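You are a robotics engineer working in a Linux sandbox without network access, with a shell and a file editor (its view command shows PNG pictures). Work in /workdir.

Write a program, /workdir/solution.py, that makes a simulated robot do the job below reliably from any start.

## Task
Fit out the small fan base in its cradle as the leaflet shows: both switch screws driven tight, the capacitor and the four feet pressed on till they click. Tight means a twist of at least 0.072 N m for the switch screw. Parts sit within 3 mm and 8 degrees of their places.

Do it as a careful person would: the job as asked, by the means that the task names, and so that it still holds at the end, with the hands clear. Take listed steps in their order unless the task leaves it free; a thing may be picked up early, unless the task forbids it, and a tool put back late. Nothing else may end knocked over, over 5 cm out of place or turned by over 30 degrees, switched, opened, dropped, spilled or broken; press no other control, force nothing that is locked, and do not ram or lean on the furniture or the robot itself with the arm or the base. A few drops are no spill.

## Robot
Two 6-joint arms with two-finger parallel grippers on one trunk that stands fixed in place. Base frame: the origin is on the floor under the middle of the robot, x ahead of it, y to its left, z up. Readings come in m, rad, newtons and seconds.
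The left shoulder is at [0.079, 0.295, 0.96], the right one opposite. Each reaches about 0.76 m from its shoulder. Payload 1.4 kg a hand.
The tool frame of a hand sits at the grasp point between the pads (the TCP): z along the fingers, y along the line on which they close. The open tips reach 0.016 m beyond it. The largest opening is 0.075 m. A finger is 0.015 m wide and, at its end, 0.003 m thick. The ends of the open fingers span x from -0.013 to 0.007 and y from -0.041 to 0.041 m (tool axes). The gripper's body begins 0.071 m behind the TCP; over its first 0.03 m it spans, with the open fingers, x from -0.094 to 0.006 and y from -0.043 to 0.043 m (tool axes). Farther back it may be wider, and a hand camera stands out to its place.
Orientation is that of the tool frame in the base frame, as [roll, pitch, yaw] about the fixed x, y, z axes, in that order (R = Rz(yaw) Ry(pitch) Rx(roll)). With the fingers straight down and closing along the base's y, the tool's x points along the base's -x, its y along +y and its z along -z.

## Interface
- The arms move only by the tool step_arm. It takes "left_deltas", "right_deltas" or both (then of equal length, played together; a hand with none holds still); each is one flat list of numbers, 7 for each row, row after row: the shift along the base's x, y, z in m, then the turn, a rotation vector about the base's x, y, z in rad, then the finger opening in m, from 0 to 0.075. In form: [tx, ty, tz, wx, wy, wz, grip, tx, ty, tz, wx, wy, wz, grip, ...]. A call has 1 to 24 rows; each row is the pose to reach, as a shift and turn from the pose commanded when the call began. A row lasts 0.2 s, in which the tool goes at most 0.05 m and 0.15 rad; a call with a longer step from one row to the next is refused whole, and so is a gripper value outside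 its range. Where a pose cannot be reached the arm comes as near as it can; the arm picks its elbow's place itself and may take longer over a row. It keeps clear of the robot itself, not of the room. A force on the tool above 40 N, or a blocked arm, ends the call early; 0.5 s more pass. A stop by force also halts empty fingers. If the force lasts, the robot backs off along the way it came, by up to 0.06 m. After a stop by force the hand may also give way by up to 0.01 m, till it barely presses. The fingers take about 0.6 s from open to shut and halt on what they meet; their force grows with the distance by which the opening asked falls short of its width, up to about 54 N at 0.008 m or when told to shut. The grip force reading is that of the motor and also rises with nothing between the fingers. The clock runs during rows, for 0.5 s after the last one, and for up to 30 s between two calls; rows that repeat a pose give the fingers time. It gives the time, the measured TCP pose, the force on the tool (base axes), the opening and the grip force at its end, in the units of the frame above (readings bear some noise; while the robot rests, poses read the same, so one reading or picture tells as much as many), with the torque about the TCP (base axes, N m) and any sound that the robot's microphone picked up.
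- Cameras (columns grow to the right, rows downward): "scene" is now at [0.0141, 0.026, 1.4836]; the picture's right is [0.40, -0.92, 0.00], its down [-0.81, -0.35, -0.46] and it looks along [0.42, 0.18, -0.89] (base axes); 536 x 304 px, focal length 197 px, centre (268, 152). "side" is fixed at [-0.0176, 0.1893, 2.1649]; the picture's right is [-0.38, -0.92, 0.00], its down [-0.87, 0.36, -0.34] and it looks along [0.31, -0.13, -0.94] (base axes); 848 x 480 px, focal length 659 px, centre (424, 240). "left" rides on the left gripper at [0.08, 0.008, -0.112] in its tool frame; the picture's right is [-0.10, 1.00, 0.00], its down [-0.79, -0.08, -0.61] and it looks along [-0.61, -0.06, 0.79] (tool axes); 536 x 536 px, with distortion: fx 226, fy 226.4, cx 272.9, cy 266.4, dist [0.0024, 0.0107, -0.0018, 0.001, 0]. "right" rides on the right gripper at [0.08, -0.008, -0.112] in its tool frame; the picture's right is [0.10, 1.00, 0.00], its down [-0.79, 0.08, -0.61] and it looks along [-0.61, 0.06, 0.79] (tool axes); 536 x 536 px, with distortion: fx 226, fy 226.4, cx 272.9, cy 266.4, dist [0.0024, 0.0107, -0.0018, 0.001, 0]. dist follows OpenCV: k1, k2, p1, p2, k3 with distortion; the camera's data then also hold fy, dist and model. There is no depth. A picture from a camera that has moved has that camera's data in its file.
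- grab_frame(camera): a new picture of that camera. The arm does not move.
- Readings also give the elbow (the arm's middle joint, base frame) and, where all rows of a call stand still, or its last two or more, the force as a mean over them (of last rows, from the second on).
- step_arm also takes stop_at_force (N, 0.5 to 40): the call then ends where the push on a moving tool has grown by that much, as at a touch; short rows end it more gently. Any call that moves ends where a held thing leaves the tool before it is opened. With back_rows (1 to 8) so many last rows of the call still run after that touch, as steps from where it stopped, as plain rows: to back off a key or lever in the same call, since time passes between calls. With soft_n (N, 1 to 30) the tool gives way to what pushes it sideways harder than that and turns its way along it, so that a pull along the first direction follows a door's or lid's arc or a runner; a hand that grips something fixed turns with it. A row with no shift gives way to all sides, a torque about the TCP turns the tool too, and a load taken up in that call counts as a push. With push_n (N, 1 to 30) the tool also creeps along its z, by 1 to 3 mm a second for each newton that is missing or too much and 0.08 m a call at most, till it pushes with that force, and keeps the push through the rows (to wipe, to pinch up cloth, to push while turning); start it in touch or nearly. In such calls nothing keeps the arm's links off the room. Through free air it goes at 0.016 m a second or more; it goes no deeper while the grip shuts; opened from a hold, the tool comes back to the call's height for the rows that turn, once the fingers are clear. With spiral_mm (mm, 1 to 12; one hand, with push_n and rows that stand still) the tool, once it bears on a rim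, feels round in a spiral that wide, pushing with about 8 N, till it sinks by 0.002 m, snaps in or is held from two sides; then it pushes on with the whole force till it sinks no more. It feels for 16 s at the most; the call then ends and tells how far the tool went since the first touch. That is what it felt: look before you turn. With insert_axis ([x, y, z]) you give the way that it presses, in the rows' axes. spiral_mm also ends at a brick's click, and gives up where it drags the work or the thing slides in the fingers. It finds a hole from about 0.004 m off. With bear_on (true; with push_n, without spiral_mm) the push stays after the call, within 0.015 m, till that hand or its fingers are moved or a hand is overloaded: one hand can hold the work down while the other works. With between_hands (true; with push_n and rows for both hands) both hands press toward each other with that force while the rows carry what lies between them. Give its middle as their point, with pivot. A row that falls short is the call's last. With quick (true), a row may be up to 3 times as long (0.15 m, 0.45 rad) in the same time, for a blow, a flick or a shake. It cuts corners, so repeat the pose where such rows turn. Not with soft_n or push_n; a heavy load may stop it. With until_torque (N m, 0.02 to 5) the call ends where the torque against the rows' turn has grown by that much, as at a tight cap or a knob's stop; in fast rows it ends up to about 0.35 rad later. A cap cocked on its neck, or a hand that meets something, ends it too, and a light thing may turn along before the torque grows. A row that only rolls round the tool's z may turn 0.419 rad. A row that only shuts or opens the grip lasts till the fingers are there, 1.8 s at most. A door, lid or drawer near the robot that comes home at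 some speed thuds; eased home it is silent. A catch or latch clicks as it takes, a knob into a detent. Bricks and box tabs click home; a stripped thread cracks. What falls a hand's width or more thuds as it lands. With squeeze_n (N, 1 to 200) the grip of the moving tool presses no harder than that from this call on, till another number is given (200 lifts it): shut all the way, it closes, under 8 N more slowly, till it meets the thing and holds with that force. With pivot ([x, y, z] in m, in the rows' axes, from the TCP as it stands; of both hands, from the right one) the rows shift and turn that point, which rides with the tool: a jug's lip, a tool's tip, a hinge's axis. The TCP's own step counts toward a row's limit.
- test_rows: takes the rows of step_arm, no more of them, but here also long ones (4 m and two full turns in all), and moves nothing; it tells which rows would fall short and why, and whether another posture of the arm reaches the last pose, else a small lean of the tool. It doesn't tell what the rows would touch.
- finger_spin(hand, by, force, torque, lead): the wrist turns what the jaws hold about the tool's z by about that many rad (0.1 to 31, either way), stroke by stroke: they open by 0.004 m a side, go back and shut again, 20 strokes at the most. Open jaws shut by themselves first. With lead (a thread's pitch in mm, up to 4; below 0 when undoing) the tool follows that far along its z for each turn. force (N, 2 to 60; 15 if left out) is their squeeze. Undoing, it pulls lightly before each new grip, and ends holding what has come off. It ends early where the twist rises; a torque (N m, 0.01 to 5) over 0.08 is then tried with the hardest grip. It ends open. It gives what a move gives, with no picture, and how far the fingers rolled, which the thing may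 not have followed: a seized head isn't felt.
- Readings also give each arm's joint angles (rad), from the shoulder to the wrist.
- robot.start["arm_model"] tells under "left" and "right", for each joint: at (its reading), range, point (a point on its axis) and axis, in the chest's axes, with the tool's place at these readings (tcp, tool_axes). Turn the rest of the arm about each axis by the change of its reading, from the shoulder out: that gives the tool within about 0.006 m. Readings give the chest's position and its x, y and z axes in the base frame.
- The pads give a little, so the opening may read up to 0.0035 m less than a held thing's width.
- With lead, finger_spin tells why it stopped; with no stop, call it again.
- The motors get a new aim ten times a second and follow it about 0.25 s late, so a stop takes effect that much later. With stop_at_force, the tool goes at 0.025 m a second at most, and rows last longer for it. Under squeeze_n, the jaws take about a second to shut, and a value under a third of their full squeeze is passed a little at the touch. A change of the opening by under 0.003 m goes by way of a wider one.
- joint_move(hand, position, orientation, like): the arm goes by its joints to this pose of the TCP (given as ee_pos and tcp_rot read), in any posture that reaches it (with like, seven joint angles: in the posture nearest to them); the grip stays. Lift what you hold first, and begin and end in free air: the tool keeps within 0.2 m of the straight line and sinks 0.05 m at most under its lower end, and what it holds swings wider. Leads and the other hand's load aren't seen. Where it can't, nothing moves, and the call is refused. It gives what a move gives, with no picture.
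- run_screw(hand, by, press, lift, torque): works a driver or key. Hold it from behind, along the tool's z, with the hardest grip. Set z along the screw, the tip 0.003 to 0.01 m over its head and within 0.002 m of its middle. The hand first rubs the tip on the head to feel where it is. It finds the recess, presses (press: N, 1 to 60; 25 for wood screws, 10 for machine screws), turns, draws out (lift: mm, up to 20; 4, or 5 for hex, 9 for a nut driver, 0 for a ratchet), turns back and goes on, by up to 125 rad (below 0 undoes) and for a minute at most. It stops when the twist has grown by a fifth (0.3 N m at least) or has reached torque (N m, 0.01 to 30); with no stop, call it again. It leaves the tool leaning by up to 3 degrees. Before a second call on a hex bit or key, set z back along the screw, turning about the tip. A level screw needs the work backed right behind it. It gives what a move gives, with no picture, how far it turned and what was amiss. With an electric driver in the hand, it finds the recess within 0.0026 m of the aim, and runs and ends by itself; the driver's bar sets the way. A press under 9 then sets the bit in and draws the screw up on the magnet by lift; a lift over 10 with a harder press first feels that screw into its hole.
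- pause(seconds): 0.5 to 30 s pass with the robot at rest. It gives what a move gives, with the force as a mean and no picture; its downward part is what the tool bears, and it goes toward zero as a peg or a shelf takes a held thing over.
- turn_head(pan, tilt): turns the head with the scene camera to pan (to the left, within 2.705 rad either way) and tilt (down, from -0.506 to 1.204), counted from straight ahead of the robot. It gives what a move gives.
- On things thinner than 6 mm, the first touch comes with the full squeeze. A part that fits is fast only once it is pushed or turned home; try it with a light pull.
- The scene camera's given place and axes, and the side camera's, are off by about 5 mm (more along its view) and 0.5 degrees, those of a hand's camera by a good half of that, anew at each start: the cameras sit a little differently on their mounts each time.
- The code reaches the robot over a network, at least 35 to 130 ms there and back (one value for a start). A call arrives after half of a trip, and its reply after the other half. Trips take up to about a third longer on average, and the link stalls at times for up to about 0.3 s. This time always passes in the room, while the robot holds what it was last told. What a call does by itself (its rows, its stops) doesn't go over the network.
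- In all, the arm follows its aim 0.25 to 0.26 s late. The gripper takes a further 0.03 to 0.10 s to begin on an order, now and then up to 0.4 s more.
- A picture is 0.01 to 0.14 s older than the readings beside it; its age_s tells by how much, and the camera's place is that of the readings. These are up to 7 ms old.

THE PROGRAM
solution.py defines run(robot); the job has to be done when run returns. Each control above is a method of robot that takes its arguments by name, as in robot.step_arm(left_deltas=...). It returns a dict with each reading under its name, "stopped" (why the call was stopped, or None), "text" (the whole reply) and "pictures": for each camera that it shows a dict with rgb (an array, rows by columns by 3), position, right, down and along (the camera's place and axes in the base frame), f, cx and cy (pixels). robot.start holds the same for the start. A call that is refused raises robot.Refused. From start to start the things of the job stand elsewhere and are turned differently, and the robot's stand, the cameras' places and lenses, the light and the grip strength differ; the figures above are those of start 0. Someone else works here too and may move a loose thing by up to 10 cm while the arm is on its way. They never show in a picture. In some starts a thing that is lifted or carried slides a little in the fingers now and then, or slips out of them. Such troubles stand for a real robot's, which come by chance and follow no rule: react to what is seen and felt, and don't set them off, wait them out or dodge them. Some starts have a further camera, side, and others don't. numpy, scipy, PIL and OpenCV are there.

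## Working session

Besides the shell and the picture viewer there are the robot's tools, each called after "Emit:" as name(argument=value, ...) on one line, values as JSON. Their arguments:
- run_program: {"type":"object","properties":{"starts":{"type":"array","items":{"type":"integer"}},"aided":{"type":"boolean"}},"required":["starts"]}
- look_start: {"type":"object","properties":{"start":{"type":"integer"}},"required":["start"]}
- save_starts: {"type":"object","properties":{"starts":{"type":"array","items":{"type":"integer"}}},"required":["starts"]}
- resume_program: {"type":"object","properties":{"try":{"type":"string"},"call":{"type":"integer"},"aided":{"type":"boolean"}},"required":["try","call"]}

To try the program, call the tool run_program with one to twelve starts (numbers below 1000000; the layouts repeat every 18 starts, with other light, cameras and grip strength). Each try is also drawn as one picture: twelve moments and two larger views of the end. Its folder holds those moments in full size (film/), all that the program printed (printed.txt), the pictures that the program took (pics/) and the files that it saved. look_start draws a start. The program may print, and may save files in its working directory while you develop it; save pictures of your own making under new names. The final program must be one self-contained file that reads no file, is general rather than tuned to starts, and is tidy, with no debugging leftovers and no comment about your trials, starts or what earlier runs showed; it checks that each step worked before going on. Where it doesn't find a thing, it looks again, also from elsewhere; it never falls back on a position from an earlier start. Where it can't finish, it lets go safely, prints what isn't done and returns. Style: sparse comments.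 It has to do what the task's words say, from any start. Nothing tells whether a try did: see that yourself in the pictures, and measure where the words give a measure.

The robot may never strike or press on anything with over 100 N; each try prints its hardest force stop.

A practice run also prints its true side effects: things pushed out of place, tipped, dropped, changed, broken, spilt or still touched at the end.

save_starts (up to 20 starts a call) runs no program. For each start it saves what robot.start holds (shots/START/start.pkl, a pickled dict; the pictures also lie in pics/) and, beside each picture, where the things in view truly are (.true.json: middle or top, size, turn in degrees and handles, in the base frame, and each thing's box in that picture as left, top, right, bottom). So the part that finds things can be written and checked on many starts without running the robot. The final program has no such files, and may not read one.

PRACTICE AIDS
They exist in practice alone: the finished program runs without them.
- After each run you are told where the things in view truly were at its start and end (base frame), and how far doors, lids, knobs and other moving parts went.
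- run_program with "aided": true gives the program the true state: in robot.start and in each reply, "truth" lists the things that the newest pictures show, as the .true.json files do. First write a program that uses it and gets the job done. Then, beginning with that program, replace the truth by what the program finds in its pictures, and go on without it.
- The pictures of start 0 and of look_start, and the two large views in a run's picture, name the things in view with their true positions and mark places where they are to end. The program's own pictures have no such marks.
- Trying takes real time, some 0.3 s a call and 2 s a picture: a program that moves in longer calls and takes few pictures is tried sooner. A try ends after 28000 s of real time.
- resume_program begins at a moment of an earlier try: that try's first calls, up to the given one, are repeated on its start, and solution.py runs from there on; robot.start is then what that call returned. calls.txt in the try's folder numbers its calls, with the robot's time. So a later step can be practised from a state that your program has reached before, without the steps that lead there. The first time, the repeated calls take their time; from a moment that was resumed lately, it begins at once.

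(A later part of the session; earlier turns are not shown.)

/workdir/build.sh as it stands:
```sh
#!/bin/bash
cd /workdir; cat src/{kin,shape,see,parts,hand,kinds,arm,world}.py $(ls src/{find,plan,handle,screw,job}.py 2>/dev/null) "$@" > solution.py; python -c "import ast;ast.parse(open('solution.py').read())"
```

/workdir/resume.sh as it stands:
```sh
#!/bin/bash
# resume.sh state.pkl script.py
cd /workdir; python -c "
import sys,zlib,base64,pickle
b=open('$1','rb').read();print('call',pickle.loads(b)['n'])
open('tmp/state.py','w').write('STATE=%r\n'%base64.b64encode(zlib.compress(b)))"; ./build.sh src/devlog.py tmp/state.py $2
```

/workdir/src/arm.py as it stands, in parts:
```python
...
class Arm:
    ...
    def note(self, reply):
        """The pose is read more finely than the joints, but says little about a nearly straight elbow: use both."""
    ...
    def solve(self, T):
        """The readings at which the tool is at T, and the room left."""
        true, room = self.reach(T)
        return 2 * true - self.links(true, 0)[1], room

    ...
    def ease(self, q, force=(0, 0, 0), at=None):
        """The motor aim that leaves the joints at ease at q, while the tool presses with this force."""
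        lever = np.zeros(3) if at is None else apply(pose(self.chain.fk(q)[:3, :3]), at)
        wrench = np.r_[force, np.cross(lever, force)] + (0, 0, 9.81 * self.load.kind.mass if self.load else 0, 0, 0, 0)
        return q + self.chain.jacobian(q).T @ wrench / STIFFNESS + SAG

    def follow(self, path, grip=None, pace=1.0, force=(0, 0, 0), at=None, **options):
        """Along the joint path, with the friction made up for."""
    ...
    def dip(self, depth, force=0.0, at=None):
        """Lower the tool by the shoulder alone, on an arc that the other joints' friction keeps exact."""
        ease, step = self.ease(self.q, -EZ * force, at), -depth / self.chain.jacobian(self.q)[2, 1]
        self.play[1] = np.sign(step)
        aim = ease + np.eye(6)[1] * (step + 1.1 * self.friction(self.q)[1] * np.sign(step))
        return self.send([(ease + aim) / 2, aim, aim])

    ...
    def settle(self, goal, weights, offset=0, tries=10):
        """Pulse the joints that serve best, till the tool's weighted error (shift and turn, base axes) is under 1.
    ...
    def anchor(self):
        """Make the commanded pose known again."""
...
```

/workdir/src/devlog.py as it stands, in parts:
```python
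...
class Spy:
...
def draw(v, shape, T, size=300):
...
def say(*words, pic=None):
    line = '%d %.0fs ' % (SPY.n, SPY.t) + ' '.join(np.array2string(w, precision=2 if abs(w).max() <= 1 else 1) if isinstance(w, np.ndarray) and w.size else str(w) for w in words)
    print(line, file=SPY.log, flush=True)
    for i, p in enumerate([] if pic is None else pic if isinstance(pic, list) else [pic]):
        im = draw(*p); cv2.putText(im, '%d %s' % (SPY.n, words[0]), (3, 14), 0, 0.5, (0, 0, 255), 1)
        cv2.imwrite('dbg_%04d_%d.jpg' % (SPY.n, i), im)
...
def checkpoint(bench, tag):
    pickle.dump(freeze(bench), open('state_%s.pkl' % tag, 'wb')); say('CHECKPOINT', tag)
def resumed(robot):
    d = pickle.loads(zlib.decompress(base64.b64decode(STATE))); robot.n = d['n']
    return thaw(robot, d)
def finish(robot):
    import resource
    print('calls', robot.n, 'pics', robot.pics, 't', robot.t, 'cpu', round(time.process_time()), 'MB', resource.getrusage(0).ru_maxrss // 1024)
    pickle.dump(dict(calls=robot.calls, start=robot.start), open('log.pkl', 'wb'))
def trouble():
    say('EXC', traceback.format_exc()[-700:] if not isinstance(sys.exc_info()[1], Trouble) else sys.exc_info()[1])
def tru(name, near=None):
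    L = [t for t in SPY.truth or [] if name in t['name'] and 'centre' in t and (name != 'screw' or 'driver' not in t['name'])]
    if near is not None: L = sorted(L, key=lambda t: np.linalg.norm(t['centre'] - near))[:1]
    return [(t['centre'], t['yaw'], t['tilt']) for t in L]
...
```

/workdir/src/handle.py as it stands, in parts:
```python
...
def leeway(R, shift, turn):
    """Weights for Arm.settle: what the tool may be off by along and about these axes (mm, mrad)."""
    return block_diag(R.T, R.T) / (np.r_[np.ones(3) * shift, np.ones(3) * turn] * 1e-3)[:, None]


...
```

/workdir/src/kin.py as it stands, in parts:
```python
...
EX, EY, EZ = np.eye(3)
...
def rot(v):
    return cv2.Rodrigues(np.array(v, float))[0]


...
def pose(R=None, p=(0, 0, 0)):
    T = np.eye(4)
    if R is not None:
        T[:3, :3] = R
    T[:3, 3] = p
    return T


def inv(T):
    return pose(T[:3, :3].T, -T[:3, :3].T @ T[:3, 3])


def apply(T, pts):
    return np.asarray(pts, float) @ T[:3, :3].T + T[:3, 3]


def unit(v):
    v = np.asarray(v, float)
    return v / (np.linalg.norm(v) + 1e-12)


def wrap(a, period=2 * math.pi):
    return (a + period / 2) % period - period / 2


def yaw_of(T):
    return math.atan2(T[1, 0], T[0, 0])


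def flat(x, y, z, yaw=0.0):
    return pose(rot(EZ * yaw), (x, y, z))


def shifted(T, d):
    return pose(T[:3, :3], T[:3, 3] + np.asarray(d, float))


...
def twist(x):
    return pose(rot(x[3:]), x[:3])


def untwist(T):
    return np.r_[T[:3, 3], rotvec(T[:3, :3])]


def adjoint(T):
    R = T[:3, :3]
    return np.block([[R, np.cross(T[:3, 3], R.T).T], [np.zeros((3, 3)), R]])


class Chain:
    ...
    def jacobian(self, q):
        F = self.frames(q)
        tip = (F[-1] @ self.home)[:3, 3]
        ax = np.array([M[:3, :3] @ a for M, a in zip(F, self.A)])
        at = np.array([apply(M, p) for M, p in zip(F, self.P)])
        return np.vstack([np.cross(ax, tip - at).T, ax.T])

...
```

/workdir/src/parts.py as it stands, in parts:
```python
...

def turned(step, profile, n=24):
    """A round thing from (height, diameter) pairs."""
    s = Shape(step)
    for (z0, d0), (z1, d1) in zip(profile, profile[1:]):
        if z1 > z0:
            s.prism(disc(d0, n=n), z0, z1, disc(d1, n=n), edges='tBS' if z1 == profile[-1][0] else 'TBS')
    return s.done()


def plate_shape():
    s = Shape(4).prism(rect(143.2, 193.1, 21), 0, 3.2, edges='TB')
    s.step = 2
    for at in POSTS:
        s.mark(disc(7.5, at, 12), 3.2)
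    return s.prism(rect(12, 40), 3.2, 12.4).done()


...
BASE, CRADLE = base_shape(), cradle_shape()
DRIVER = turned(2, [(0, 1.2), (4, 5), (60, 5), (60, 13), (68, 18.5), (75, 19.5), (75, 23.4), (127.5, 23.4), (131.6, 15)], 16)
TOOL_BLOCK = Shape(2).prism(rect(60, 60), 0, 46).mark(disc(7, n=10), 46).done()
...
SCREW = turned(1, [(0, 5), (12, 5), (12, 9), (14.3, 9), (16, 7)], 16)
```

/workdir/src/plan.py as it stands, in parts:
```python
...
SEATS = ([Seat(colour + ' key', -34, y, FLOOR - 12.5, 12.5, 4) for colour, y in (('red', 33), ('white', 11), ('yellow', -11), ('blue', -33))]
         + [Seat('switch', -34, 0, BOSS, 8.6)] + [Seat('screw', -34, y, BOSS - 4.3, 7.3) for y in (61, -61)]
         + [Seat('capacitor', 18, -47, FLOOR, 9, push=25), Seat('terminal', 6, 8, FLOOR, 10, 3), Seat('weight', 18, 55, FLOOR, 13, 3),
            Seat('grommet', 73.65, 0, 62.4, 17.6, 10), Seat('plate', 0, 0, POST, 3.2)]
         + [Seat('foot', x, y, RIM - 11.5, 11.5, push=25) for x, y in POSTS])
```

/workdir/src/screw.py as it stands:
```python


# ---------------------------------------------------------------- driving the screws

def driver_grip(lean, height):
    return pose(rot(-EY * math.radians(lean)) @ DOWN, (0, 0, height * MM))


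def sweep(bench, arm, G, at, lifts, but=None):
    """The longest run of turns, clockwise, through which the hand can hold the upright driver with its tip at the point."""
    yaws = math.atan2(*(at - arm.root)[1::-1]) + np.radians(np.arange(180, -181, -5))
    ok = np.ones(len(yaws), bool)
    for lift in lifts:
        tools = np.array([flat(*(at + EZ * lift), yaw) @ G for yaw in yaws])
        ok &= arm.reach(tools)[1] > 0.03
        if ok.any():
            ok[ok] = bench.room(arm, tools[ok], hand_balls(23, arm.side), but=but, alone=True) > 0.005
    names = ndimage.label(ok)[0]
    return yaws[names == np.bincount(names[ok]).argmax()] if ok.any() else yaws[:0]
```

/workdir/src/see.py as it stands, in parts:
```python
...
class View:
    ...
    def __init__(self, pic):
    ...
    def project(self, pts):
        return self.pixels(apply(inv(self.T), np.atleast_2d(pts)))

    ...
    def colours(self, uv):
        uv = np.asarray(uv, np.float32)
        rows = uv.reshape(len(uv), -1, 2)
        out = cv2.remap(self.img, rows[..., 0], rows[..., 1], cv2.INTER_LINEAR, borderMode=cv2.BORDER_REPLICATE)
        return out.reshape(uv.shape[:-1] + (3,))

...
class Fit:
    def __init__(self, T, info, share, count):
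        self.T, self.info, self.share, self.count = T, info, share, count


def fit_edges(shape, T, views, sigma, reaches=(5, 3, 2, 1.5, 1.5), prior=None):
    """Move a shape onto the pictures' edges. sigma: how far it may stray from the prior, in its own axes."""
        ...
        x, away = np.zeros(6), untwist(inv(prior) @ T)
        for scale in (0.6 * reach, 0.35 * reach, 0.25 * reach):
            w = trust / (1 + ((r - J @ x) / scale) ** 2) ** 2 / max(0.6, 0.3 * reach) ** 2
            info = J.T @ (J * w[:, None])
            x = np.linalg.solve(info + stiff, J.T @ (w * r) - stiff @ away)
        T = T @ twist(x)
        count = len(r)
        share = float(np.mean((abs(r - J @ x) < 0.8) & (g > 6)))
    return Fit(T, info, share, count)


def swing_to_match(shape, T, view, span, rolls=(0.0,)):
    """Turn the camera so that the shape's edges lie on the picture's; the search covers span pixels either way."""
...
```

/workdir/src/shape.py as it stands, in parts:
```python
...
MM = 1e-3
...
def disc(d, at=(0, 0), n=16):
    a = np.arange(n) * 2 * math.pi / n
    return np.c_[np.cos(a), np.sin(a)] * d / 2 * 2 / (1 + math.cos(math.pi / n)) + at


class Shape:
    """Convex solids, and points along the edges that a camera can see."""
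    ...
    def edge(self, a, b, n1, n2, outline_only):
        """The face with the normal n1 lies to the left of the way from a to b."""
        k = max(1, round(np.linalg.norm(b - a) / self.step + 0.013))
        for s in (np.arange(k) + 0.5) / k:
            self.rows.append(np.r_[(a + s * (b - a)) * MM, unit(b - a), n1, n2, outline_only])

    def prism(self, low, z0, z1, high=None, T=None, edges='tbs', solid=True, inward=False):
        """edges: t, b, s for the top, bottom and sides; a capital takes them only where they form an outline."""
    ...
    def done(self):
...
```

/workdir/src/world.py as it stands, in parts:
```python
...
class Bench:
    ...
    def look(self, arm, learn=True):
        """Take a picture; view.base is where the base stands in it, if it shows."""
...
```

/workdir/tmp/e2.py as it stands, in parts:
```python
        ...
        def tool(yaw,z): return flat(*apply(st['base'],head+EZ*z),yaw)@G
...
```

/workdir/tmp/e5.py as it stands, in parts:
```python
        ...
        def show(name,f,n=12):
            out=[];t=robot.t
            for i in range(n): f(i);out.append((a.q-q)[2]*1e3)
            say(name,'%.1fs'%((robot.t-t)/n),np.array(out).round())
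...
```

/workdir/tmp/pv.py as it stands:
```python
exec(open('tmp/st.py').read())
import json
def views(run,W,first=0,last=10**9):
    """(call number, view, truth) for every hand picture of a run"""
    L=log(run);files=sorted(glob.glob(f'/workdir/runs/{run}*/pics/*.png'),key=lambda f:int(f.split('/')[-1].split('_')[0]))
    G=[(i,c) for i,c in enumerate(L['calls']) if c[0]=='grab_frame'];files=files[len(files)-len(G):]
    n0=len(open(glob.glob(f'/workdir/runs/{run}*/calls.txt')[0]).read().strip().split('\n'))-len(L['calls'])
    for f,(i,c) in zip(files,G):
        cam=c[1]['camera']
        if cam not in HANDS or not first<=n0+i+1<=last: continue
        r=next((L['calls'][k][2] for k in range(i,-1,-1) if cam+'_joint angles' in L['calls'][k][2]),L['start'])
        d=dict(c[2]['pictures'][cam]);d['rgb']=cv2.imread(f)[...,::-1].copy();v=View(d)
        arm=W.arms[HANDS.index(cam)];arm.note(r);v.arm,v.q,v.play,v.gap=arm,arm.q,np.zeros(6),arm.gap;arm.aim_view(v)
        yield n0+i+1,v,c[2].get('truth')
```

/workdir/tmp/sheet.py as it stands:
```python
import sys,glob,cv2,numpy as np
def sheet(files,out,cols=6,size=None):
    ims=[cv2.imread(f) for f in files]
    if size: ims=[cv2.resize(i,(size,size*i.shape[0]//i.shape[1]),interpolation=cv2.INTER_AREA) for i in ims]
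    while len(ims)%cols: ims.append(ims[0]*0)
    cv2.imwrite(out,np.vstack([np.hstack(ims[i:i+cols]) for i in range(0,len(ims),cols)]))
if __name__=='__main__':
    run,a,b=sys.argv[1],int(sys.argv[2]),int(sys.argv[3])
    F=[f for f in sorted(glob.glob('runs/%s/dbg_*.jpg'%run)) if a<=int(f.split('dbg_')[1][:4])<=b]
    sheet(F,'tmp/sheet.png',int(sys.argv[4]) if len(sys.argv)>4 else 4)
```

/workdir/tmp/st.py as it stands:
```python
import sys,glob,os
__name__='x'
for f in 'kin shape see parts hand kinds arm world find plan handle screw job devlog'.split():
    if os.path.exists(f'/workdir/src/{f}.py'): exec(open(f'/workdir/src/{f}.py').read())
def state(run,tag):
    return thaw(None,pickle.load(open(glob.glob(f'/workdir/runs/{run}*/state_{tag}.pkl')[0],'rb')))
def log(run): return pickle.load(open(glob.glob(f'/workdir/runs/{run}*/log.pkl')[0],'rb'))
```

```bash
cd /workdir; python - <<'E'
s=open('src/parts.py').read()
old=s[s.index("def turned("):s.index("def plate_shape")]
new='''def turned(step, profile, n=24, smooth=(0, 0)):
    """A round thing from (height, diameter) pairs; between the smooth heights its rings do not show."""
    s, ring = Shape(step), disc(2, n=n)
    for (z0, d0), (z1, d1) in zip(profile, profile[1:]):
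        if z1 > z0:
            s.prism(ring * d0 / 2, z0, z1, ring * d1 / 2, edges='S')
    line = np.array([(profile[0][0], 0), *profile, (profile[-1][0], 0)]) * (1, 0.5)
    slopes = [unit(d) for d in np.diff(line, axis=0)]
    for (z, r), below, above in zip(line[1:], slopes, slopes[1:]):
        if below[1] * above[0] > below[0] * above[1] and not smooth[0] < z < smooth[1]:
            for a, b in zip(ring, np.roll(ring, -1, 0)):
                n1, n2 = (np.r_[unit(a + b) * d[0], -d[1]] for d in (above, below))
                s.edge(np.r_[a * r, z], np.r_[b * r, z], n1, n2, True)
    return s.done()


'''
s=s.replace(old,new)
s=s.replace("(131.6, 15)], 16)","(131.6, 15)], 16, (62, 100))")
open('src/parts.py','w').write(s)
E
cat > tmp/d3.py <<'E'
exec(open('tmp/pv.py').read())
W=state('021_start2','hover');outs=[]
H=inv(driver_grip(50,100))
A=adjoint(pose(None,(0,0,-0.1)))
for run,a,b in (('021_start2',156,170),('022_start2',0,240)):
  for n,v,t in views(run,W,a,b):
    v.hiders=[(v.hiders[0][0],v.tool,0.0003)]
    o=[]
    for sx in (0.01,0.0001):
        stiff=A.T@np.diag(1/np.square([sx,0.001,0.01,0.02,0.1,1e-4]))@A
        f=fit_edges(DRIVER,v.tool@H,[v],stiff,(10,8,6,4,3,2,1.5,1.5))
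        o+=[round(f.share,2),untwist(inv(v.tool@H)@f.T)[:5]*1e3]
    print(n,*o)
    outs.append(draw(v,DRIVER,f.T,600)[:,170:430])
cv2.imwrite('tmp/p.png',np.hstack([outs[k] for k in (1,2,4,6,12,13)]))
E
python tmp/d3.py
```

```text
156 0.47 [ -1.5  -1.9  -2.7 -20.1  55.2] 0.47 [  10.2   -2.2   -2.5  -25.4 -101.6]
158 0.78 [  1.1  -1.4  -2.9 -16.3  18.7] 0.74 [  1.6  -1.4  -3.4 -18.7 -16.1]
160 0.86 [  0.7  -1.   -1.6 -17.  -20.2] 0.85 [  1.8  -1.   -2.5 -14.7 -18. ]
162 0.78 [  2.5  -0.9  -3.1 -10.9   5.7] 0.69 [  2.9  -0.9  -3.4 -12.1 -28.9]
164 0.8 [  2.3  -0.9  -3.2 -11.5   6.3] 0.74 [  2.7  -1.   -3.5 -13.9 -27.4]
168 0.76 [  0.2  -0.3  -4.8  -6.3 -52. ] 0.78 [-0.3 -0.4 -4.5 -8.3  3.3]
170 0.73 [ -1.6   0.   -4.6  -2.1 -32.8] 0.74 [-2.3 -0.2 -4.  -6.7 23.2]
172 0.7 [-4.5  0.3 -4.4  1.2 -2.1] 0.69 [-5.1 -0.2 -3.9 -6.7 50.9]
174 0.7 [-4.7  0.2 -4.3 -0.2  0.1] 0.7 [-4.9 -0.1 -4.1 -6.5 49.4]
176 0.7 [-4.2  0.3 -4.5  0.8 -2.6] 0.75 [-4.6 -0.1 -4.2 -6.5 45.7]
178 0.73 [-4.4  0.3 -4.3  0.3 -3.3] 0.75 [-4.2 -0.  -4.5 -6.  42.5]
180 0.72 [ -1.9   0.2  -4.7  -1.2 -24. ] 0.71 [-4.2 -0.1 -4.6 -6.7 42.4]
182 0.66 [ -3.7   0.4  -3.1   1.7 -47.1] 0.68 [-6.8  0.5 -0.4  1.4 68.2]
185 0.82 [-0.3 -0.3 -7.4 -4.6 26.5] 0.76 [  3.4  -0.4  -7.2  -7.5 -33.9]
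188 0.87 [-3.4  0.  -5.8 -5.8 11.8] 0.77 [-4.7  0.2 -4.6 -3.2 46.8]
190 0.71 [ -4.9   0.5  -4.4   0.6 -10. ] 0.68 [-10.9   0.6   0.8   0.7 109.5]
192 0.75 [-4.4  0.4 -5.   0.1  0. ] 0.69 [-7.6  0.4 -2.2 -1.3 75.6]
194 0.77 [-4.   0.4 -5.3 -0.3  4.6] 0.72 [-2.2  0.2 -3.4 -3.4 22.3]
196 0.74 [-4.6  0.5 -4.8  1.  -3.2] 0.69 [-3.4  0.2 -2.2 -2.5 33.6]
198 0.87 [-3.5  0.2 -5.9 -3.4 14.8] 0.78 [-4.2  0.2 -5.2 -2.6 41.9]
200 0.77 [-4.2  0.4 -5.3  0.3  3.5] 0.69 [-7.8  0.5 -2.   0.2 77.8]
202 0.64 [ -4.5   1.1  -3.6   9.4 -39.4] 0.67 [-8.5  0.6 -1.5  1.9 84.7]
205 0.78 [   8.7   -0.6   -7.2   -9.9 -113. ] 0.78 [  10.    -0.8   -8.5  -10.9 -100.5]
208 0.78 [-7.6  0.5 -5.5  1.1 40.4] 0.72 [-5.5  0.3 -3.5 -1.4 54.9]
210 0.87 [-5.8  0.3 -5.9 -3.1 30.1] 0.63 [-12.7   0.9   0.4   4.9 126.7]
212 0.7 [-7.1  0.6 -4.7  2.7  7.4] 0.68 [-7.2  0.4  0.2  0.3 71.8]
214 0.58 [ -8.9   0.9  -2.2   1.7 -41.8] 0.69 [-13.    0.9   0.7   6.7 129.7]
216 0.57 [ -9.1   0.9  -2.4   5.2 -29.1] 0.71 [-11.7   0.9   0.1   6.7 117.5]
218 0.75 [-9.7  0.9 -3.9  5.3 20.9] 0.73 [-11.3   0.7  -1.9   1.5 113.2]
221 0.77 [  6.2  -0.6  -8.7  -9.  -54.6] 0.77 [  5.6  -0.6  -8.4  -9.3 -56.1]
224 0.73 [-6.3  0.5 -5.5  1.8 15.4] 0.72 [-6.5  0.4 -3.5 -0.2 64.8]
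226 0.81 [-7.6  0.5 -5.9  0.5 45.3] 0.75 [-8.8  0.5 -4.9  0.9 87.7]
228 0.66 [-10.5   0.8  -3.1  -1.2  -2.5] 0.74 [-13.4   0.9  -0.6   5.  133.7]
230 0.8 [-7.6  0.6 -5.7  2.7 37.1] 0.72 [-10.6   0.7  -3.1   3.1 105.7]
232 0.69 [-7.3  0.6 -5.3  2.3 21. ] 0.69 [-11.7   0.9  -1.1   5.5 117.3]
234 0.7 [-10.8   1.   -3.5   7.8  17.7] 0.73 [-14.    1.   -0.8   6.2 139.7]
237 0.74 [  10.5   -0.8   -8.5  -12.3 -121.2] 0.75 [  8.1  -0.7  -8.9 -10.4 -81.5]
240 0.71 [ -5.7   0.5  -5.    1.6 -14.6] 0.73 [-10.    0.6  -1.3   1.9  99.6]
```

View /workdir/tmp/p.png

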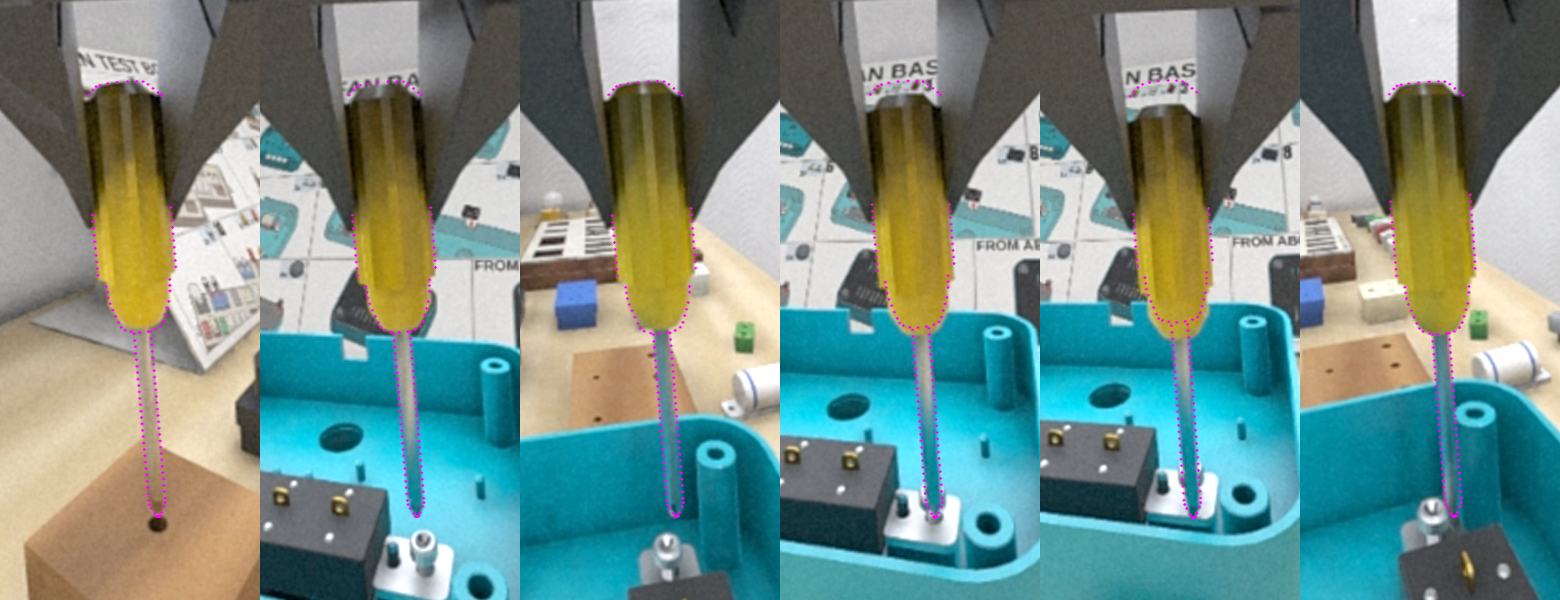

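```bash
cd /workdir; python - <<'E'
s=open('src/parts.py').read()
s=s.replace("(131.6, 15)], 16, (62, 100))","(131.6, 15)], 16, (62, 140))")
open('src/parts.py','w').write(s)
s=open('src/see.py').read()
s=s.replace("""    def __init__(self, T, info, share, count):
        self.T, self.info, self.share, self.count = T, info, share, count""","""    def __init__(self, T, info, share, count, score=0.0):
        self.T, self.info, self.share, self.count, self.score = T, info, share, count, score""")
s=s.replace("    return Fit(T, info, share, count)\n\n\ndef swing","    away = untwist(inv(prior) @ T)\n    return Fit(T, info, share, count, np.sum(trust * np.exp(-((r - J @ x) / 0.7) ** 2) - 0.3) / len(views) - away @ stiff @ away / 4)\n\n\ndef swing")
open('src/see.py','w').write(s)
E
cat > tmp/d3.py <<'E'
exec(open('tmp/pv.py').read())
W=state('021_start2','hover');outs=[]
H=inv(driver_grip(50,100))
A=adjoint(pose(None,(0,0,-0.1)))
for run,a,b in (('021_start2',158,170),('022_start2',0,202)):
  for n,v,t in views(run,W,a,b):
    v.hiders=[(v.hiders[0][0],v.tool,0.0003)]
    stiff=A.T@np.diag(1/np.square([0.0005,0.001,0.01,0.02,0.05,1e-4]))@A
    P=v.tool@H
    F=[fit_edges(DRIVER,P@twist(np.linalg.solve(A,[0,0,dz*1e-3,0,p,0])),[v],stiff,(4,3,2,1.5,1.5),P) for dz in range(-12,13,4) for p in (-0.06,0,0.06)]
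    F.sort(key=lambda f:-f.score)
    print(n,*[x for f in F[:7:3] for x in (round(f.score,1),untwist(inv(P)@f.T)[:5]*1e3)])
    outs.append(draw(v,DRIVER,F[0].T,800)[330:,280:520])
cv2.imwrite('tmp/p.png',np.hstack([outs[k] for k in (0,1,2,3,4,5,11,12)]))
E
python tmp/d3.py
```

```text
158 27.8 [ -0.   -1.3  -2.  -16.8   2.4] 24.3 [  3.4  -1.6  -4.9 -18.7 -32.3] 17.0 [ -6.6  -0.8  -1.2 -10.8  67.2]
160 54.0 [  4.1  -1.2  -4.4 -15.6 -39. ] 50.9 [  1.6  -1.   -2.3 -14.1 -13.8] 33.1 [-4.1 -0.3 -1.7 -5.  43.3]
162 27.5 [  1.3  -0.8  -2.1 -12.1 -11.6] 27.3 [  1.2  -0.8  -2.  -12.2 -11.2] 24.8 [  6.1  -1.1  -2.5 -15.  -60.3]
164 28.7 [  5.   -1.2  -4.4 -16.1 -47.3] 27.7 [  6.2  -1.2  -2.6 -16.2 -61.1] 20.9 [  0.2  -0.8  -1.3 -10.9  -0.6]
168 53.5 [  4.6  -0.8  -8.7 -11.9 -42.8] 49.8 [  4.8  -0.7  -7.1 -11.2 -46.2] 37.7 [-2.  -0.3 -8.7 -6.1 22.3]
170 51.0 [  2.4  -0.5  -6.9  -9.2 -22.3] 46.0 [-2.5 -0.3 -6.2 -7.1 26.4] 37.5 [  2.3  -0.5  -4.6  -8.9 -21.3]
172 51.1 [  5.4  -0.7  -7.2 -11.7 -52.5] 47.6 [  2.9  -0.6  -8.7  -9.9 -26.2] 38.1 [-1.5 -0.3 -8.6 -7.2 17.1]
174 51.9 [  5.5  -0.7  -7.2 -11.2 -53.7] 48.1 [  2.9  -0.5  -8.7  -9.5 -25.9] 39.6 [-1.  -0.3 -8.7 -7.  12. ]
176 51.7 [  1.7  -0.4  -6.7  -8.9 -16.3] 48.2 [  2.6  -0.5  -8.7  -9.3 -23.2] 41.5 [-0.  -0.4 -8.7 -7.9  2.7]
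178 52.2 [  1.6  -0.4  -6.7  -7.8 -15. ] 50.3 [-2.2 -0.1 -6.3 -5.4 24.6] 43.6 [-0.  -0.3 -8.7 -6.9  2.7]
180 51.7 [  1.8  -0.3  -6.8  -7.5 -16.7] 49.3 [  5.3  -0.6  -6.9  -9.3 -52.9] 36.7 [-2.7  0.1 -8.6 -2.6 29.4]
182 49.7 [  5.1  -0.6  -7.1 -10.1 -49.9] 48.6 [  3.   -0.4  -8.9  -7.6 -28.3] 37.3 [-2.3  0.  -8.8 -3.4 25.2]
185 38.6 [  7.3  -0.7  -7.7 -10.4 -70.4] 34.1 [-1.  -0.2 -6.7 -5.4 11.6] 32.4 [ 1.2 -0.4 -8.6 -7.3 -8.5]
188 54.9 [ 0.2 -0.2 -9.  -6.2 -0.8] 53.5 [-2.3 -0.  -6.7 -4.8 24.3] 49.5 [ 0.  -0.1 -7.1 -5.9  0.8]
190 54.4 [-2.4  0.  -6.8 -4.8 24.6] 54.1 [ 0.1 -0.1 -8.9 -6.   0.5] 50.7 [  2.4  -0.2  -7.4  -7.2 -22.9]
192 54.2 [ 0.  -0.1 -8.9 -5.5  1.3] 53.5 [-2.5  0.1 -6.7 -4.4 25.7] 49.7 [  2.1  -0.2  -7.4  -6.5 -20.3]
194 54.8 [-2.5  0.1 -6.7 -4.  25.8] 54.4 [ 0.  -0.1 -8.9 -5.2  1.2] 51.7 [  2.3  -0.2  -7.4  -6.5 -22.6]
196 54.9 [-2.5  0.1 -6.7 -3.8 26. ] 54.1 [-0.1 -0.1 -8.9 -4.9  2.6] 52.0 [  2.8  -0.2  -7.4  -6.3 -26.6]
198 54.5 [-2.5  0.1 -6.7 -3.6 26.2] 53.9 [-0.  -0.1 -8.9 -5.1  2.4] 50.1 [  2.5  -0.2  -7.5  -6.3 -23.8]
200 55.1 [-2.5  0.1 -6.7 -3.6 26.1] 54.4 [-0.2 -0.  -8.8 -4.9  3.7] 49.7 [  2.5  -0.2  -7.4  -6.2 -23.8]
202 48.6 [  2.6  -0.2  -7.5  -6.5 -25.6] 46.9 [-2.7  0.2 -6.8 -2.5 28.6] 36.9 [-6.2  0.4 -8.6 -0.8 63.2]
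```

View /workdir/tmp/p.png

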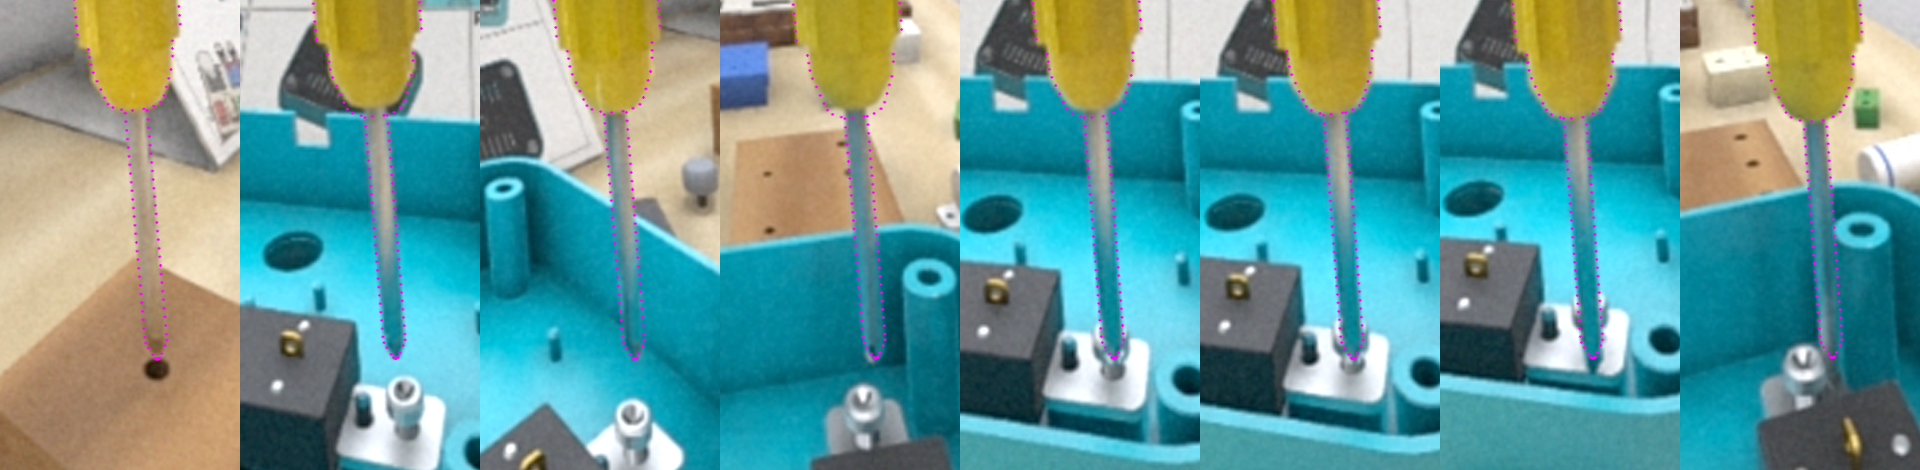

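```bash
cd /workdir; cat >> src/screw.py <<'E'


def handle_end(view, T):
    """How far along its axis the driver is from T, by the lower end of its yellow handle; None if that does not show."""
    eye = apply(inv(T), view.T[:3, 3])
    front, s = unit(eye * (1, 1, 0)), np.arange(-25, 25, 0.25) * MM
    pts = [front * 0.0063 + np.cross(EZ, front) * u + np.outer(0.060 + s, EZ) for u in (-0.0015, 0, 0.0015)]
    c = view.colours(view.project(apply(T, np.vstack(pts)))).reshape(3, -1, 3).mean(0)
    yellow = (c[:, :2].min(1) - c[:, 2]) / (c.max(1) + 20)
    k = np.argmin(np.cumsum(yellow - 0.42))
    if not 16 < k < len(s) - 16 or yellow[k:k + 16].mean() < 0.45:
        return None
    return s[k - 8 + np.argmax(ndimage.gaussian_filter1d(c[:, :2].min(1) - c[:, 2], 2, order=1)[k - 8:k + 9])]
E
cat > tmp/d3.py <<'E'
exec(open('tmp/pv.py').read())
W=state('021_start2','hover');outs=[]
H=inv(driver_grip(50,100))@twist(np.array([1.5,-1.1,-2.6,-13.3,0.4,0])*1e-3)
for run,a,b in (('021_start2',156,170),('022_start2',0,300)):
  for n,v,t in views(run,W,a,b):
    e=handle_end(v,v.tool@H);print(n,e and round(e*1e3,2),end=' | ')
E
python tmp/d3.py
```

```text
156 0.5 | 158 0.0 | 160 0.0 | 162 0.0 | 164 -0.25 | 168 -4.5 | 170 -4.5 | 172 -4.5 | 174 -4.75 | 176 -4.75 | 178 -4.75 | 180 -4.75 | 182 -4.75 | 185 -5.0 | 188 -5.25 | 190 -5.0 | 192 -5.25 | 194 -5.25 | 196 -5.25 | 198 -5.25 | 200 -5.25 | 202 -5.25 | 205 -5.5 | 208 -5.75 | 210 -5.75 | 212 -5.75 | 214 -5.75 | 216 -5.75 | 218 -5.75 | 221 -6.0 | 224 -6.0 | 226 -6.0 | 228 -6.0 | 230 -6.0 | 232 -6.0 | 234 -6.0 | 237 -6.25 | 240 -6.25 | 242 -6.25 | 244 -6.25 | 246 -6.5 | 249 -6.5 | 252 -6.5 | 254 -6.5 | 256 -6.75 | 259 -6.75 | 262 -6.75 | 264 -6.75 | 266 -6.75 | 268 -6.75 | 270 -6.75 | 272 -7.0 | 275 -7.0 | 278 -7.0 | 280 -7.0 | 282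 -7.0 | 284 -7.0 | 286 -7.0 | 288 -7.25 | 291 -7.25 | 294 -7.25 | 296 -7.25 | 298 -7.25 | 300 -7.25 | 
```

```bash
cd /workdir; cat > tmp/e2.py <<'E'
def run(robot):
    robot=Spy(robot)
    try:
        W=resumed(robot);arm=W.arms[0]
        for a in W.arms: a.note(robot.start);a.anchor()
        D=arm.load
        D.held=inv(driver_grip(50,100))@twist(np.array([1.5,-1.0,-2.6,-13.3,0.4,0])*1e-3)
        head=SEATS[6].T[:3,3]+(0,0,0.016)
        at=apply(W.base,head)
        yaws=sweep(W,arm,inv(D.held),at,(-0.007,0.006));mid=yaws[len(yaws)//2];say('yaws',np.degrees(yaws[[0,-1]]))
        st={'base':W.base,'z':0.0}
        def tip():
            v=W.look(arm,learn=False);st['v']=v
            if v.base is not None: st['base']=v.base
            s=handle_end(v,v.tool@D.held)
            if s is not None: D.held=D.held@pose(None,EZ*s)
            return apply(inv(st['base']),(arm.tool()@D.held)[:3,3])-head
        def tool(yaw,z): return flat(*apply(st['base'],head+EZ*z),yaw)@inv(D.held)
        def report(tag,pic=True):
            e=tip();T=inv(st['base'])@arm.tool()@D.held
            say(tag,T[:3,:3].T@e*1e3,'lean',T[2,:2]*1e3,'yaw %.0f'%math.degrees(yaw_of(arm.tool()@D.held)),[(c[0][2],c[1]) for c in tru('screw',at)],[t[1:] for t in tru('screwdriver')],pic=(st['v'],SCREW,st['base']@shifted(SEATS[6].T,EZ*st['z'])) if pic else None)
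            return e
        half=math.radians(60);F=8;tip();misses=0
        for stroke in range(14):
            y0,y1=mid+half,mid-half
            now=yaw_of(arm.tool()@D.held);now=mid+wrap(now-mid)
            arm.follow([arm.solve(tool(y,st['z']+0.008))[0] for y in np.linspace(now,y0,8)[1:]])
            lever=(tool(y0,0)@D.held-tool(y0,0))[:3,3]
            moved=np.block([[np.eye(3),np.cross(lever,np.eye(3))],[np.zeros((3,3)),np.eye(3)]])
            arc=moved@arm.chain.jacobian(arm.q)[:,1]
            along=np.eye(6)-np.outer(arc/arc[2]*(1,1,0,1,1,1),np.eye(6)[2])
            def goal():
                tip();return tool(y0,st['z'])
            n=len(arm.dbg)
            off=arm.settle(goal,leeway(np.eye(3),(0.9,0.9,2.5),(30,30,100))@along@moved,np.eye(6)[2]*0.005/0.0025,6)
            e=apply(inv(st['base']),(arm.tool()@D.held)[:3,3])-head
            say('aim',stroke,'%.1f'%off,len(arm.dbg)-n,e*1e3)
            arm.dip(e[2]-st['z']+0.006)
            e=report(' dip')
            if e[2]>st['z']-0.0045:
                arm.dip(0.001,F*0.6,D.held[:3,3])
                e=report(' prs')
            if e[2]>st['z']-0.0055:
                arm.follow([arm.solve(tool(y,e[2]))[0] for y in np.linspace(y0,y1,10)[1:]],pace=0.8,force=-EZ*F,at=D.held[:3,3])
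                e=report(' end')
            if e[2]<st['z']-0.0055:
                misses+=1
                if misses>2: break
            else: st['z']=min(0,max(-0.0047,e[2]+0.002))
            T=arm.tool();arm.follow([arm.solve(shifted(T,EZ*z))[0] for z in (0.002,st['z']-e[2]+0.008)],pace=0.5)
        report('last')
        st['base']=None;st['v']=None
        checkpoint(W,'half')
    except Exception: trouble()
    finish(robot)
E
./resume.sh runs/021_start2/state_hover.pkl tmp/e2.py
```

```text
call 164
```

Emit:
resume_program(try="021_start2", call=164, aided=true)

```text
start 2: the program ran to its end; ended at 528 s after 114 calls; force stops 0; side effects: fb driver is still touched; picture: runs/023_start2/film.png
truly, at the start (base frame, m): red piano key middle [0.333, 0.214, 0.753], turned 179.0 degrees; white piano key middle [0.138, 0.537, 0.753], turned -44.0 degrees; yellow piano key middle [0.176, 0.432, 0.753], turned 179.0 degrees; blue piano key middle [0.303, 0.35, 0.753], turned 175.0 degrees; piano switch middle [0.402, 0.262, 0.751], turned -45.0 degrees; ballast weight middle [0.609, 0.367, 0.749], turned -165.0 degrees; terminal block middle [0.559, 0.103, 0.747], turned 112.0 degrees; cord grommet middle [0.309, 0.486, 0.748], turned 149.0 degrees; vented base plate middle [0.248, 0.639, 0.757], turned 67.0 degrees; switch screw middle [0.421, 0.134, 0.748], turned 177.0 degrees; run capacitor middle [0.506, 0.179, 0.753], turned -127.0 degrees; push-in foot middle [0.534, 0.509, 0.752], turned -157.0 degrees; push-in foot middle [0.481, 0.568, 0.752], turned -120.0 degrees; push-in foot middle [0.655, 0.331, 0.752], turned -86.0 degrees; push-in foot middle [0.488, 0.098, 0.752], turned 150.0 degrees; small fan base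 middle [0.442, 0.428, 0.787], turned -45.0 degrees
truly, at the end (base frame, m): red piano key middle [0.333, 0.214, 0.753], turned 179.0 degrees; white piano key middle [0.138, 0.537, 0.753], turned -44.0 degrees; yellow piano key middle [0.176, 0.432, 0.753], turned 179.0 degrees; blue piano key middle [0.303, 0.35, 0.753], turned 175.0 degrees; piano switch middle [0.418, 0.404, 0.804], turned -45.0 degrees; ballast weight middle [0.609, 0.367, 0.749], turned -165.0 degrees; terminal block middle [0.559, 0.103, 0.747], turned 112.0 degrees; cord grommet middle [0.309, 0.486, 0.748], turned 149.0 degrees; vented base plate middle [0.248, 0.639, 0.757], turned 67.0 degrees; switch screw middle [0.461, 0.361, 0.796], turned 163.0 degrees; switch screw middle [0.375, 0.447, 0.797], turned -174.0 degrees; run capacitor middle [0.506, 0.179, 0.753], turned -127.0 degrees; push-in foot middle [0.534, 0.509, 0.752], turned -157.0 degrees; push-in foot middle [0.481, 0.568, 0.752], turned -120.0 degrees; push-in foot middle [0.655, 0.331, 0.752], turned -86.0 degrees; push-in foot middle [0.488, 0.098, 0.752], turned 150.0 degrees
calls 278 pics 51 t 527.5 cpu 4 MB 114
```

```bash
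cd /workdir; cut -c1-170 runs/023_start2/log.txt | head -70;  python tmp/sheet.py 023_start2 165 230 6
```

```text
166 399s yaws [ 93.4 -81.6]
175 408s aim 0 0.7 3 [ 0.9 -1.9  4.4]
177 409s  dip [-0.2 -0.6 -1.6] lean [-6.7  6.8] yaw 64 [(0.797, -93.0)] []
179 411s  prs [-0.2 -0.6 -1.7] lean [-6.5  6.9] yaw 64 [(0.797, -93.0)] []
182 418s  end [ 0.3 -0.8 -2.9] lean [-6.2 -1.7] yaw -56 [(0.797, 163.0)] [(-101.0, 1)]
189 427s aim 1 0.5 2 [ 1.3 -1.5  4.4]
191 428s  dip [ 0.7 -1.  -2.1] lean [-10.5   6.7] yaw 63 [(0.797, 163.0)] []
193 430s  prs [ 0.8 -1.  -2.2] lean [-10.    6.9] yaw 63 [(0.797, 163.0)] []
196 437s  end [ 1.2 -1.1 -3.3] lean [ -2.8 -10.1] yaw -56 [(0.797, 73.0)] [(-101.0, 1)]
211 452s aim 2 1.1 6 [ 0.8 -2.2  3.6]
213 453s  dip [ 1.6 -1.2 -2.5] lean [-12.   -2.1] yaw 63 [(0.797, 73.0)] []
215 454s  prs [ 1.6 -1.3 -2.5] lean [-11.5  -1.9] yaw 63 [(0.797, 73.0)] []
218 461s  end [ 2.  -1.2 -3.7] lean [-0.5 -9.1] yaw -56 [(0.796, -17.0)] [(-101.0, 1)]
225 470s aim 3 0.5 2 [ 1.3 -1.5  2.9]
227 472s  dip [ 0.41 -0.33 -0.99] lean [-9.6 -7.6] yaw 63 [(0.797, -17.0)] []
229 473s  prs [ 0.5 -0.4 -1.1] lean [-9.6 -5.9] yaw 63 [(0.796, -17.0)] []
232 480s  end [ 3.  -1.3 -4. ] lean [-1.2 -2.8] yaw -56 [(0.796, -107.0)] [(-101.0, 2)]
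237 488s aim 4 0.9 1 [ 2.1 -1.6  3. ]
239 489s  dip [ 1.3 -0.6 -1.4] lean [-6.5 -1.7] yaw 63 [(0.796, -107.0)] []
241 491s  prs [ 1.3 -0.6 -1.4] lean [-6.1 -1.7] yaw 63 [(0.796, -107.0)] []
244 498s  end [ 5.1 -1.2 -4.7] lean [ 7.  -1.8] yaw -56 [(0.796, 163.0)] [(-101.0, 2)]
251 507s aim 5 0.7 2 [ 1.1 -1.2  2.3]
253 508s  dip [-1.6  3.2 -9.7] lean [-22.9  24.2] yaw 63 [(0.796, 163.0)] []
262 516s aim 6 0.7 3 [ 1.  -1.3  2.3]
264 517s  dip [-1.6  3.  -9.8] lean [-20.5  28.9] yaw 64 [(0.796, 163.0)] []
275 526s aim 7 0.6 4 [ 1.1 -1.5  1.7]
277 528s  dip [-1.4  2.8 -9.8] lean [-20.7  28.5] yaw 65 [(0.796, 163.0)] []
278 528s last [-1.4  2.8 -9.8] lean [-20.9  28.6] yaw 65 [(0.796, 163.0)] []
278 528s CHECKPOINT half
```

View /workdir/tmp/sheet.png

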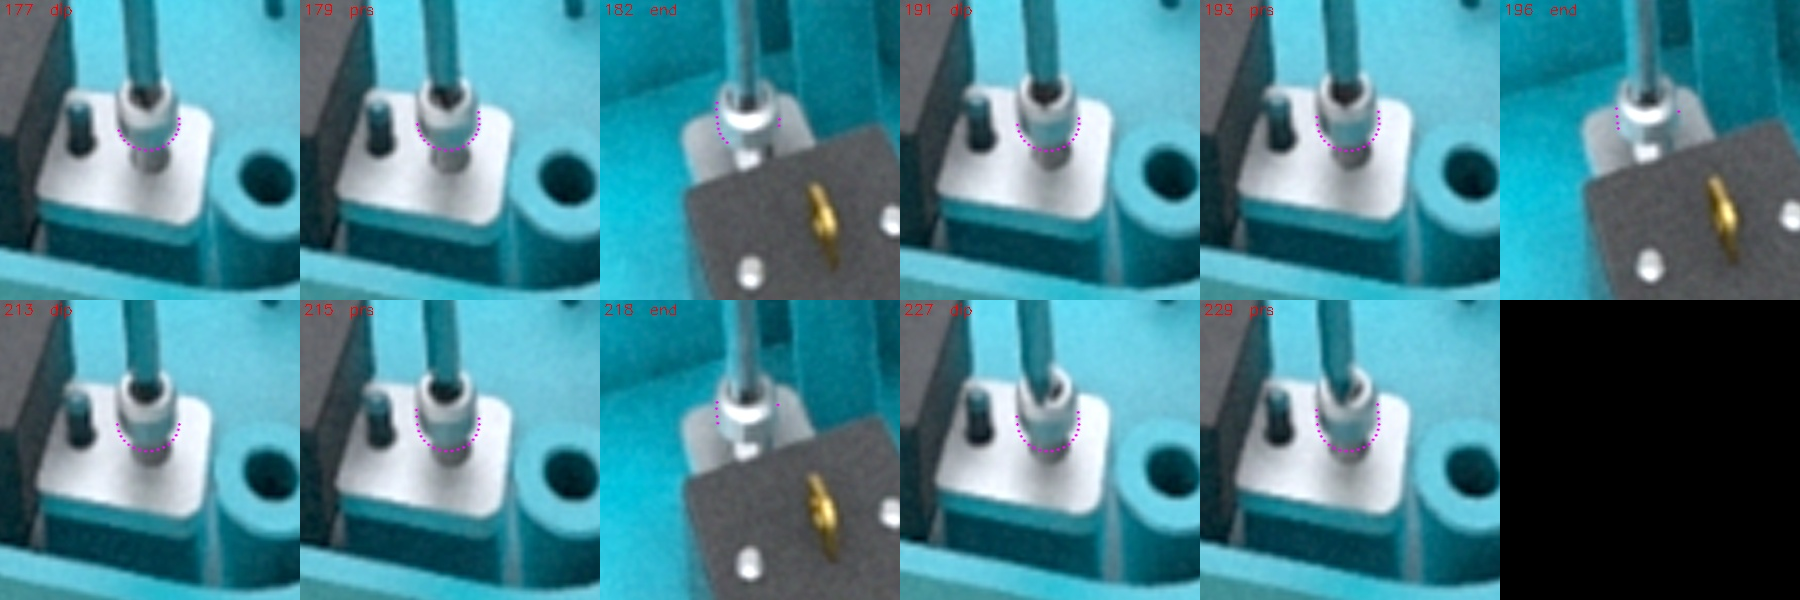

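```bash
cd /workdir; python - <<'E'
s=open('tmp/e2.py').read()
s=s.replace("half=math.radians(60);F=8;tip();misses=0","half=math.radians(55);F=8;tip();misses=0;pitch=0")
s=s.replace("range(14)","range(30)")
s=s.replace("""                arm.follow([arm.solve(tool(y,e[2]))[0] for y in np.linspace(y0,y1,10)[1:]],pace=0.8,force=-EZ*F,at=D.held[:3,3])
                e=report(' end')
""","""                fx=-np.clip(pitch/0.015,-2.5,2.5)
                arm.follow([arm.solve(tool(y,e[2]))[0] for y in np.linspace(y0,y1,10)[1:]],pace=1,force=lambda q:-EZ*F+fx*(arm.tool(q)@D.held)[:3,0],at=D.held[:3,3])
                e=report(' end %.1f'%fx)
                d=(inv(st['base'])@arm.tool()@D.held)[:3,:3].T@e
                if e[2]>st['z']-0.0055 and np.linalg.norm(d[:2])<0.004:
                    pitch+=d[0]/0.1
                    D.held=D.held@pose(None,EZ*0.1)@pose(rot((-d[1]/0.1,d[0]/0.1,0)))@pose(None,-EZ*0.1)
                    s_=handle_end(st['v'],st['v'].tool@D.held)
                    if s_ is not None: D.held=D.held@pose(None,EZ*s_)
                    e=apply(inv(st['base']),(arm.tool()@D.held)[:3,3])-head
                    say('  cal',e*1e3,'pitch %.0f'%(pitch*1e3),arm.reply['left_ft_torque'])
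""")
s=s.replace("e[2]+0.002))","e[2]+0.0025))").replace("""            if e[2]>st['z']-0.0045:
                arm.dip(0.001,F*0.6,D.held[:3,3])
                e=report(' prs')
""","")
s=s.replace("        report('last')","            if stroke==17: sv=dict(st);st['v']=None;checkpoint(W,'near');say(st['z'],pitch)\n        report('last')")
open('tmp/e2.py','w').write(s)
s=open('src/arm.py').read()
s=s.replace("""        lever = np.zeros(3) if at is None""","""        force = force(q) if callable(force) else force
        lever = np.zeros(3) if at is None""")
open('src/arm.py','w').write(s)
E
./resume.sh runs/021_start2/state_hover.pkl tmp/e2.py
```

```text
call 164
```

Emit:
resume_program(try="021_start2", call=164, aided=true)

```text
start 2: the program ran to its end; ended at 943 s after 442 calls; force stops 0; side effects: fb driver is still touched; picture: runs/024_start2/film.png
truly, at the start (base frame, m): red piano key middle [0.333, 0.214, 0.753], turned 179.0 degrees; white piano key middle [0.138, 0.537, 0.753], turned -44.0 degrees; yellow piano key middle [0.176, 0.432, 0.753], turned 179.0 degrees; blue piano key middle [0.303, 0.35, 0.753], turned 175.0 degrees; piano switch middle [0.402, 0.262, 0.751], turned -45.0 degrees; ballast weight middle [0.609, 0.367, 0.749], turned -165.0 degrees; terminal block middle [0.559, 0.103, 0.747], turned 112.0 degrees; cord grommet middle [0.309, 0.486, 0.748], turned 149.0 degrees; vented base plate middle [0.248, 0.639, 0.757], turned 67.0 degrees; switch screw middle [0.421, 0.134, 0.748], turned 177.0 degrees; run capacitor middle [0.506, 0.179, 0.753], turned -127.0 degrees; push-in foot middle [0.534, 0.509, 0.752], turned -157.0 degrees; push-in foot middle [0.481, 0.568, 0.752], turned -120.0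 degrees; push-in foot middle [0.655, 0.331, 0.752], turned -86.0 degrees; push-in foot middle [0.488, 0.098, 0.752], turned 150.0 degrees; small fan base middle [0.442, 0.428, 0.787], turned -45.0 degrees
truly, at the end (base frame, m): red piano key middle [0.333, 0.214, 0.753], turned 179.0 degrees; white piano key middle [0.138, 0.537, 0.753], turned -44.0 degrees; yellow piano key middle [0.176, 0.432, 0.753], turned 179.0 degrees; blue piano key middle [0.303, 0.35, 0.753], turned 175.0 degrees; piano switch middle [0.417, 0.404, 0.804], turned -46.0 degrees; ballast weight middle [0.609, 0.367, 0.749], turned -165.0 degrees; terminal block middle [0.559, 0.103, 0.747], turned 112.0 degrees; cord grommet middle [0.309, 0.486, 0.748], turned 149.0 degrees; vented base plate middle [0.248, 0.639, 0.757], turned 67.0 degrees; switch screw middle [0.46, 0.361, 0.792], turned 132.0 degrees; switch screw middle [0.375, 0.448, 0.797], turned -175.0 degrees; run capacitor middle [0.506, 0.179, 0.753], turned -127.0 degrees; push-in foot middle [0.534, 0.509, 0.752], turned -157.0 degrees; push-in foot middle [0.481, 0.568, 0.752], turned -120.0 degrees; push-in foot middle [0.655, 0.331, 0.752], turned -86.0 degrees; push-in foot middle [0.488, 0.098, 0.752], turned 150.0 degrees
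calls 606 pics 206 t 943.2 cpu 16 MB 163
```

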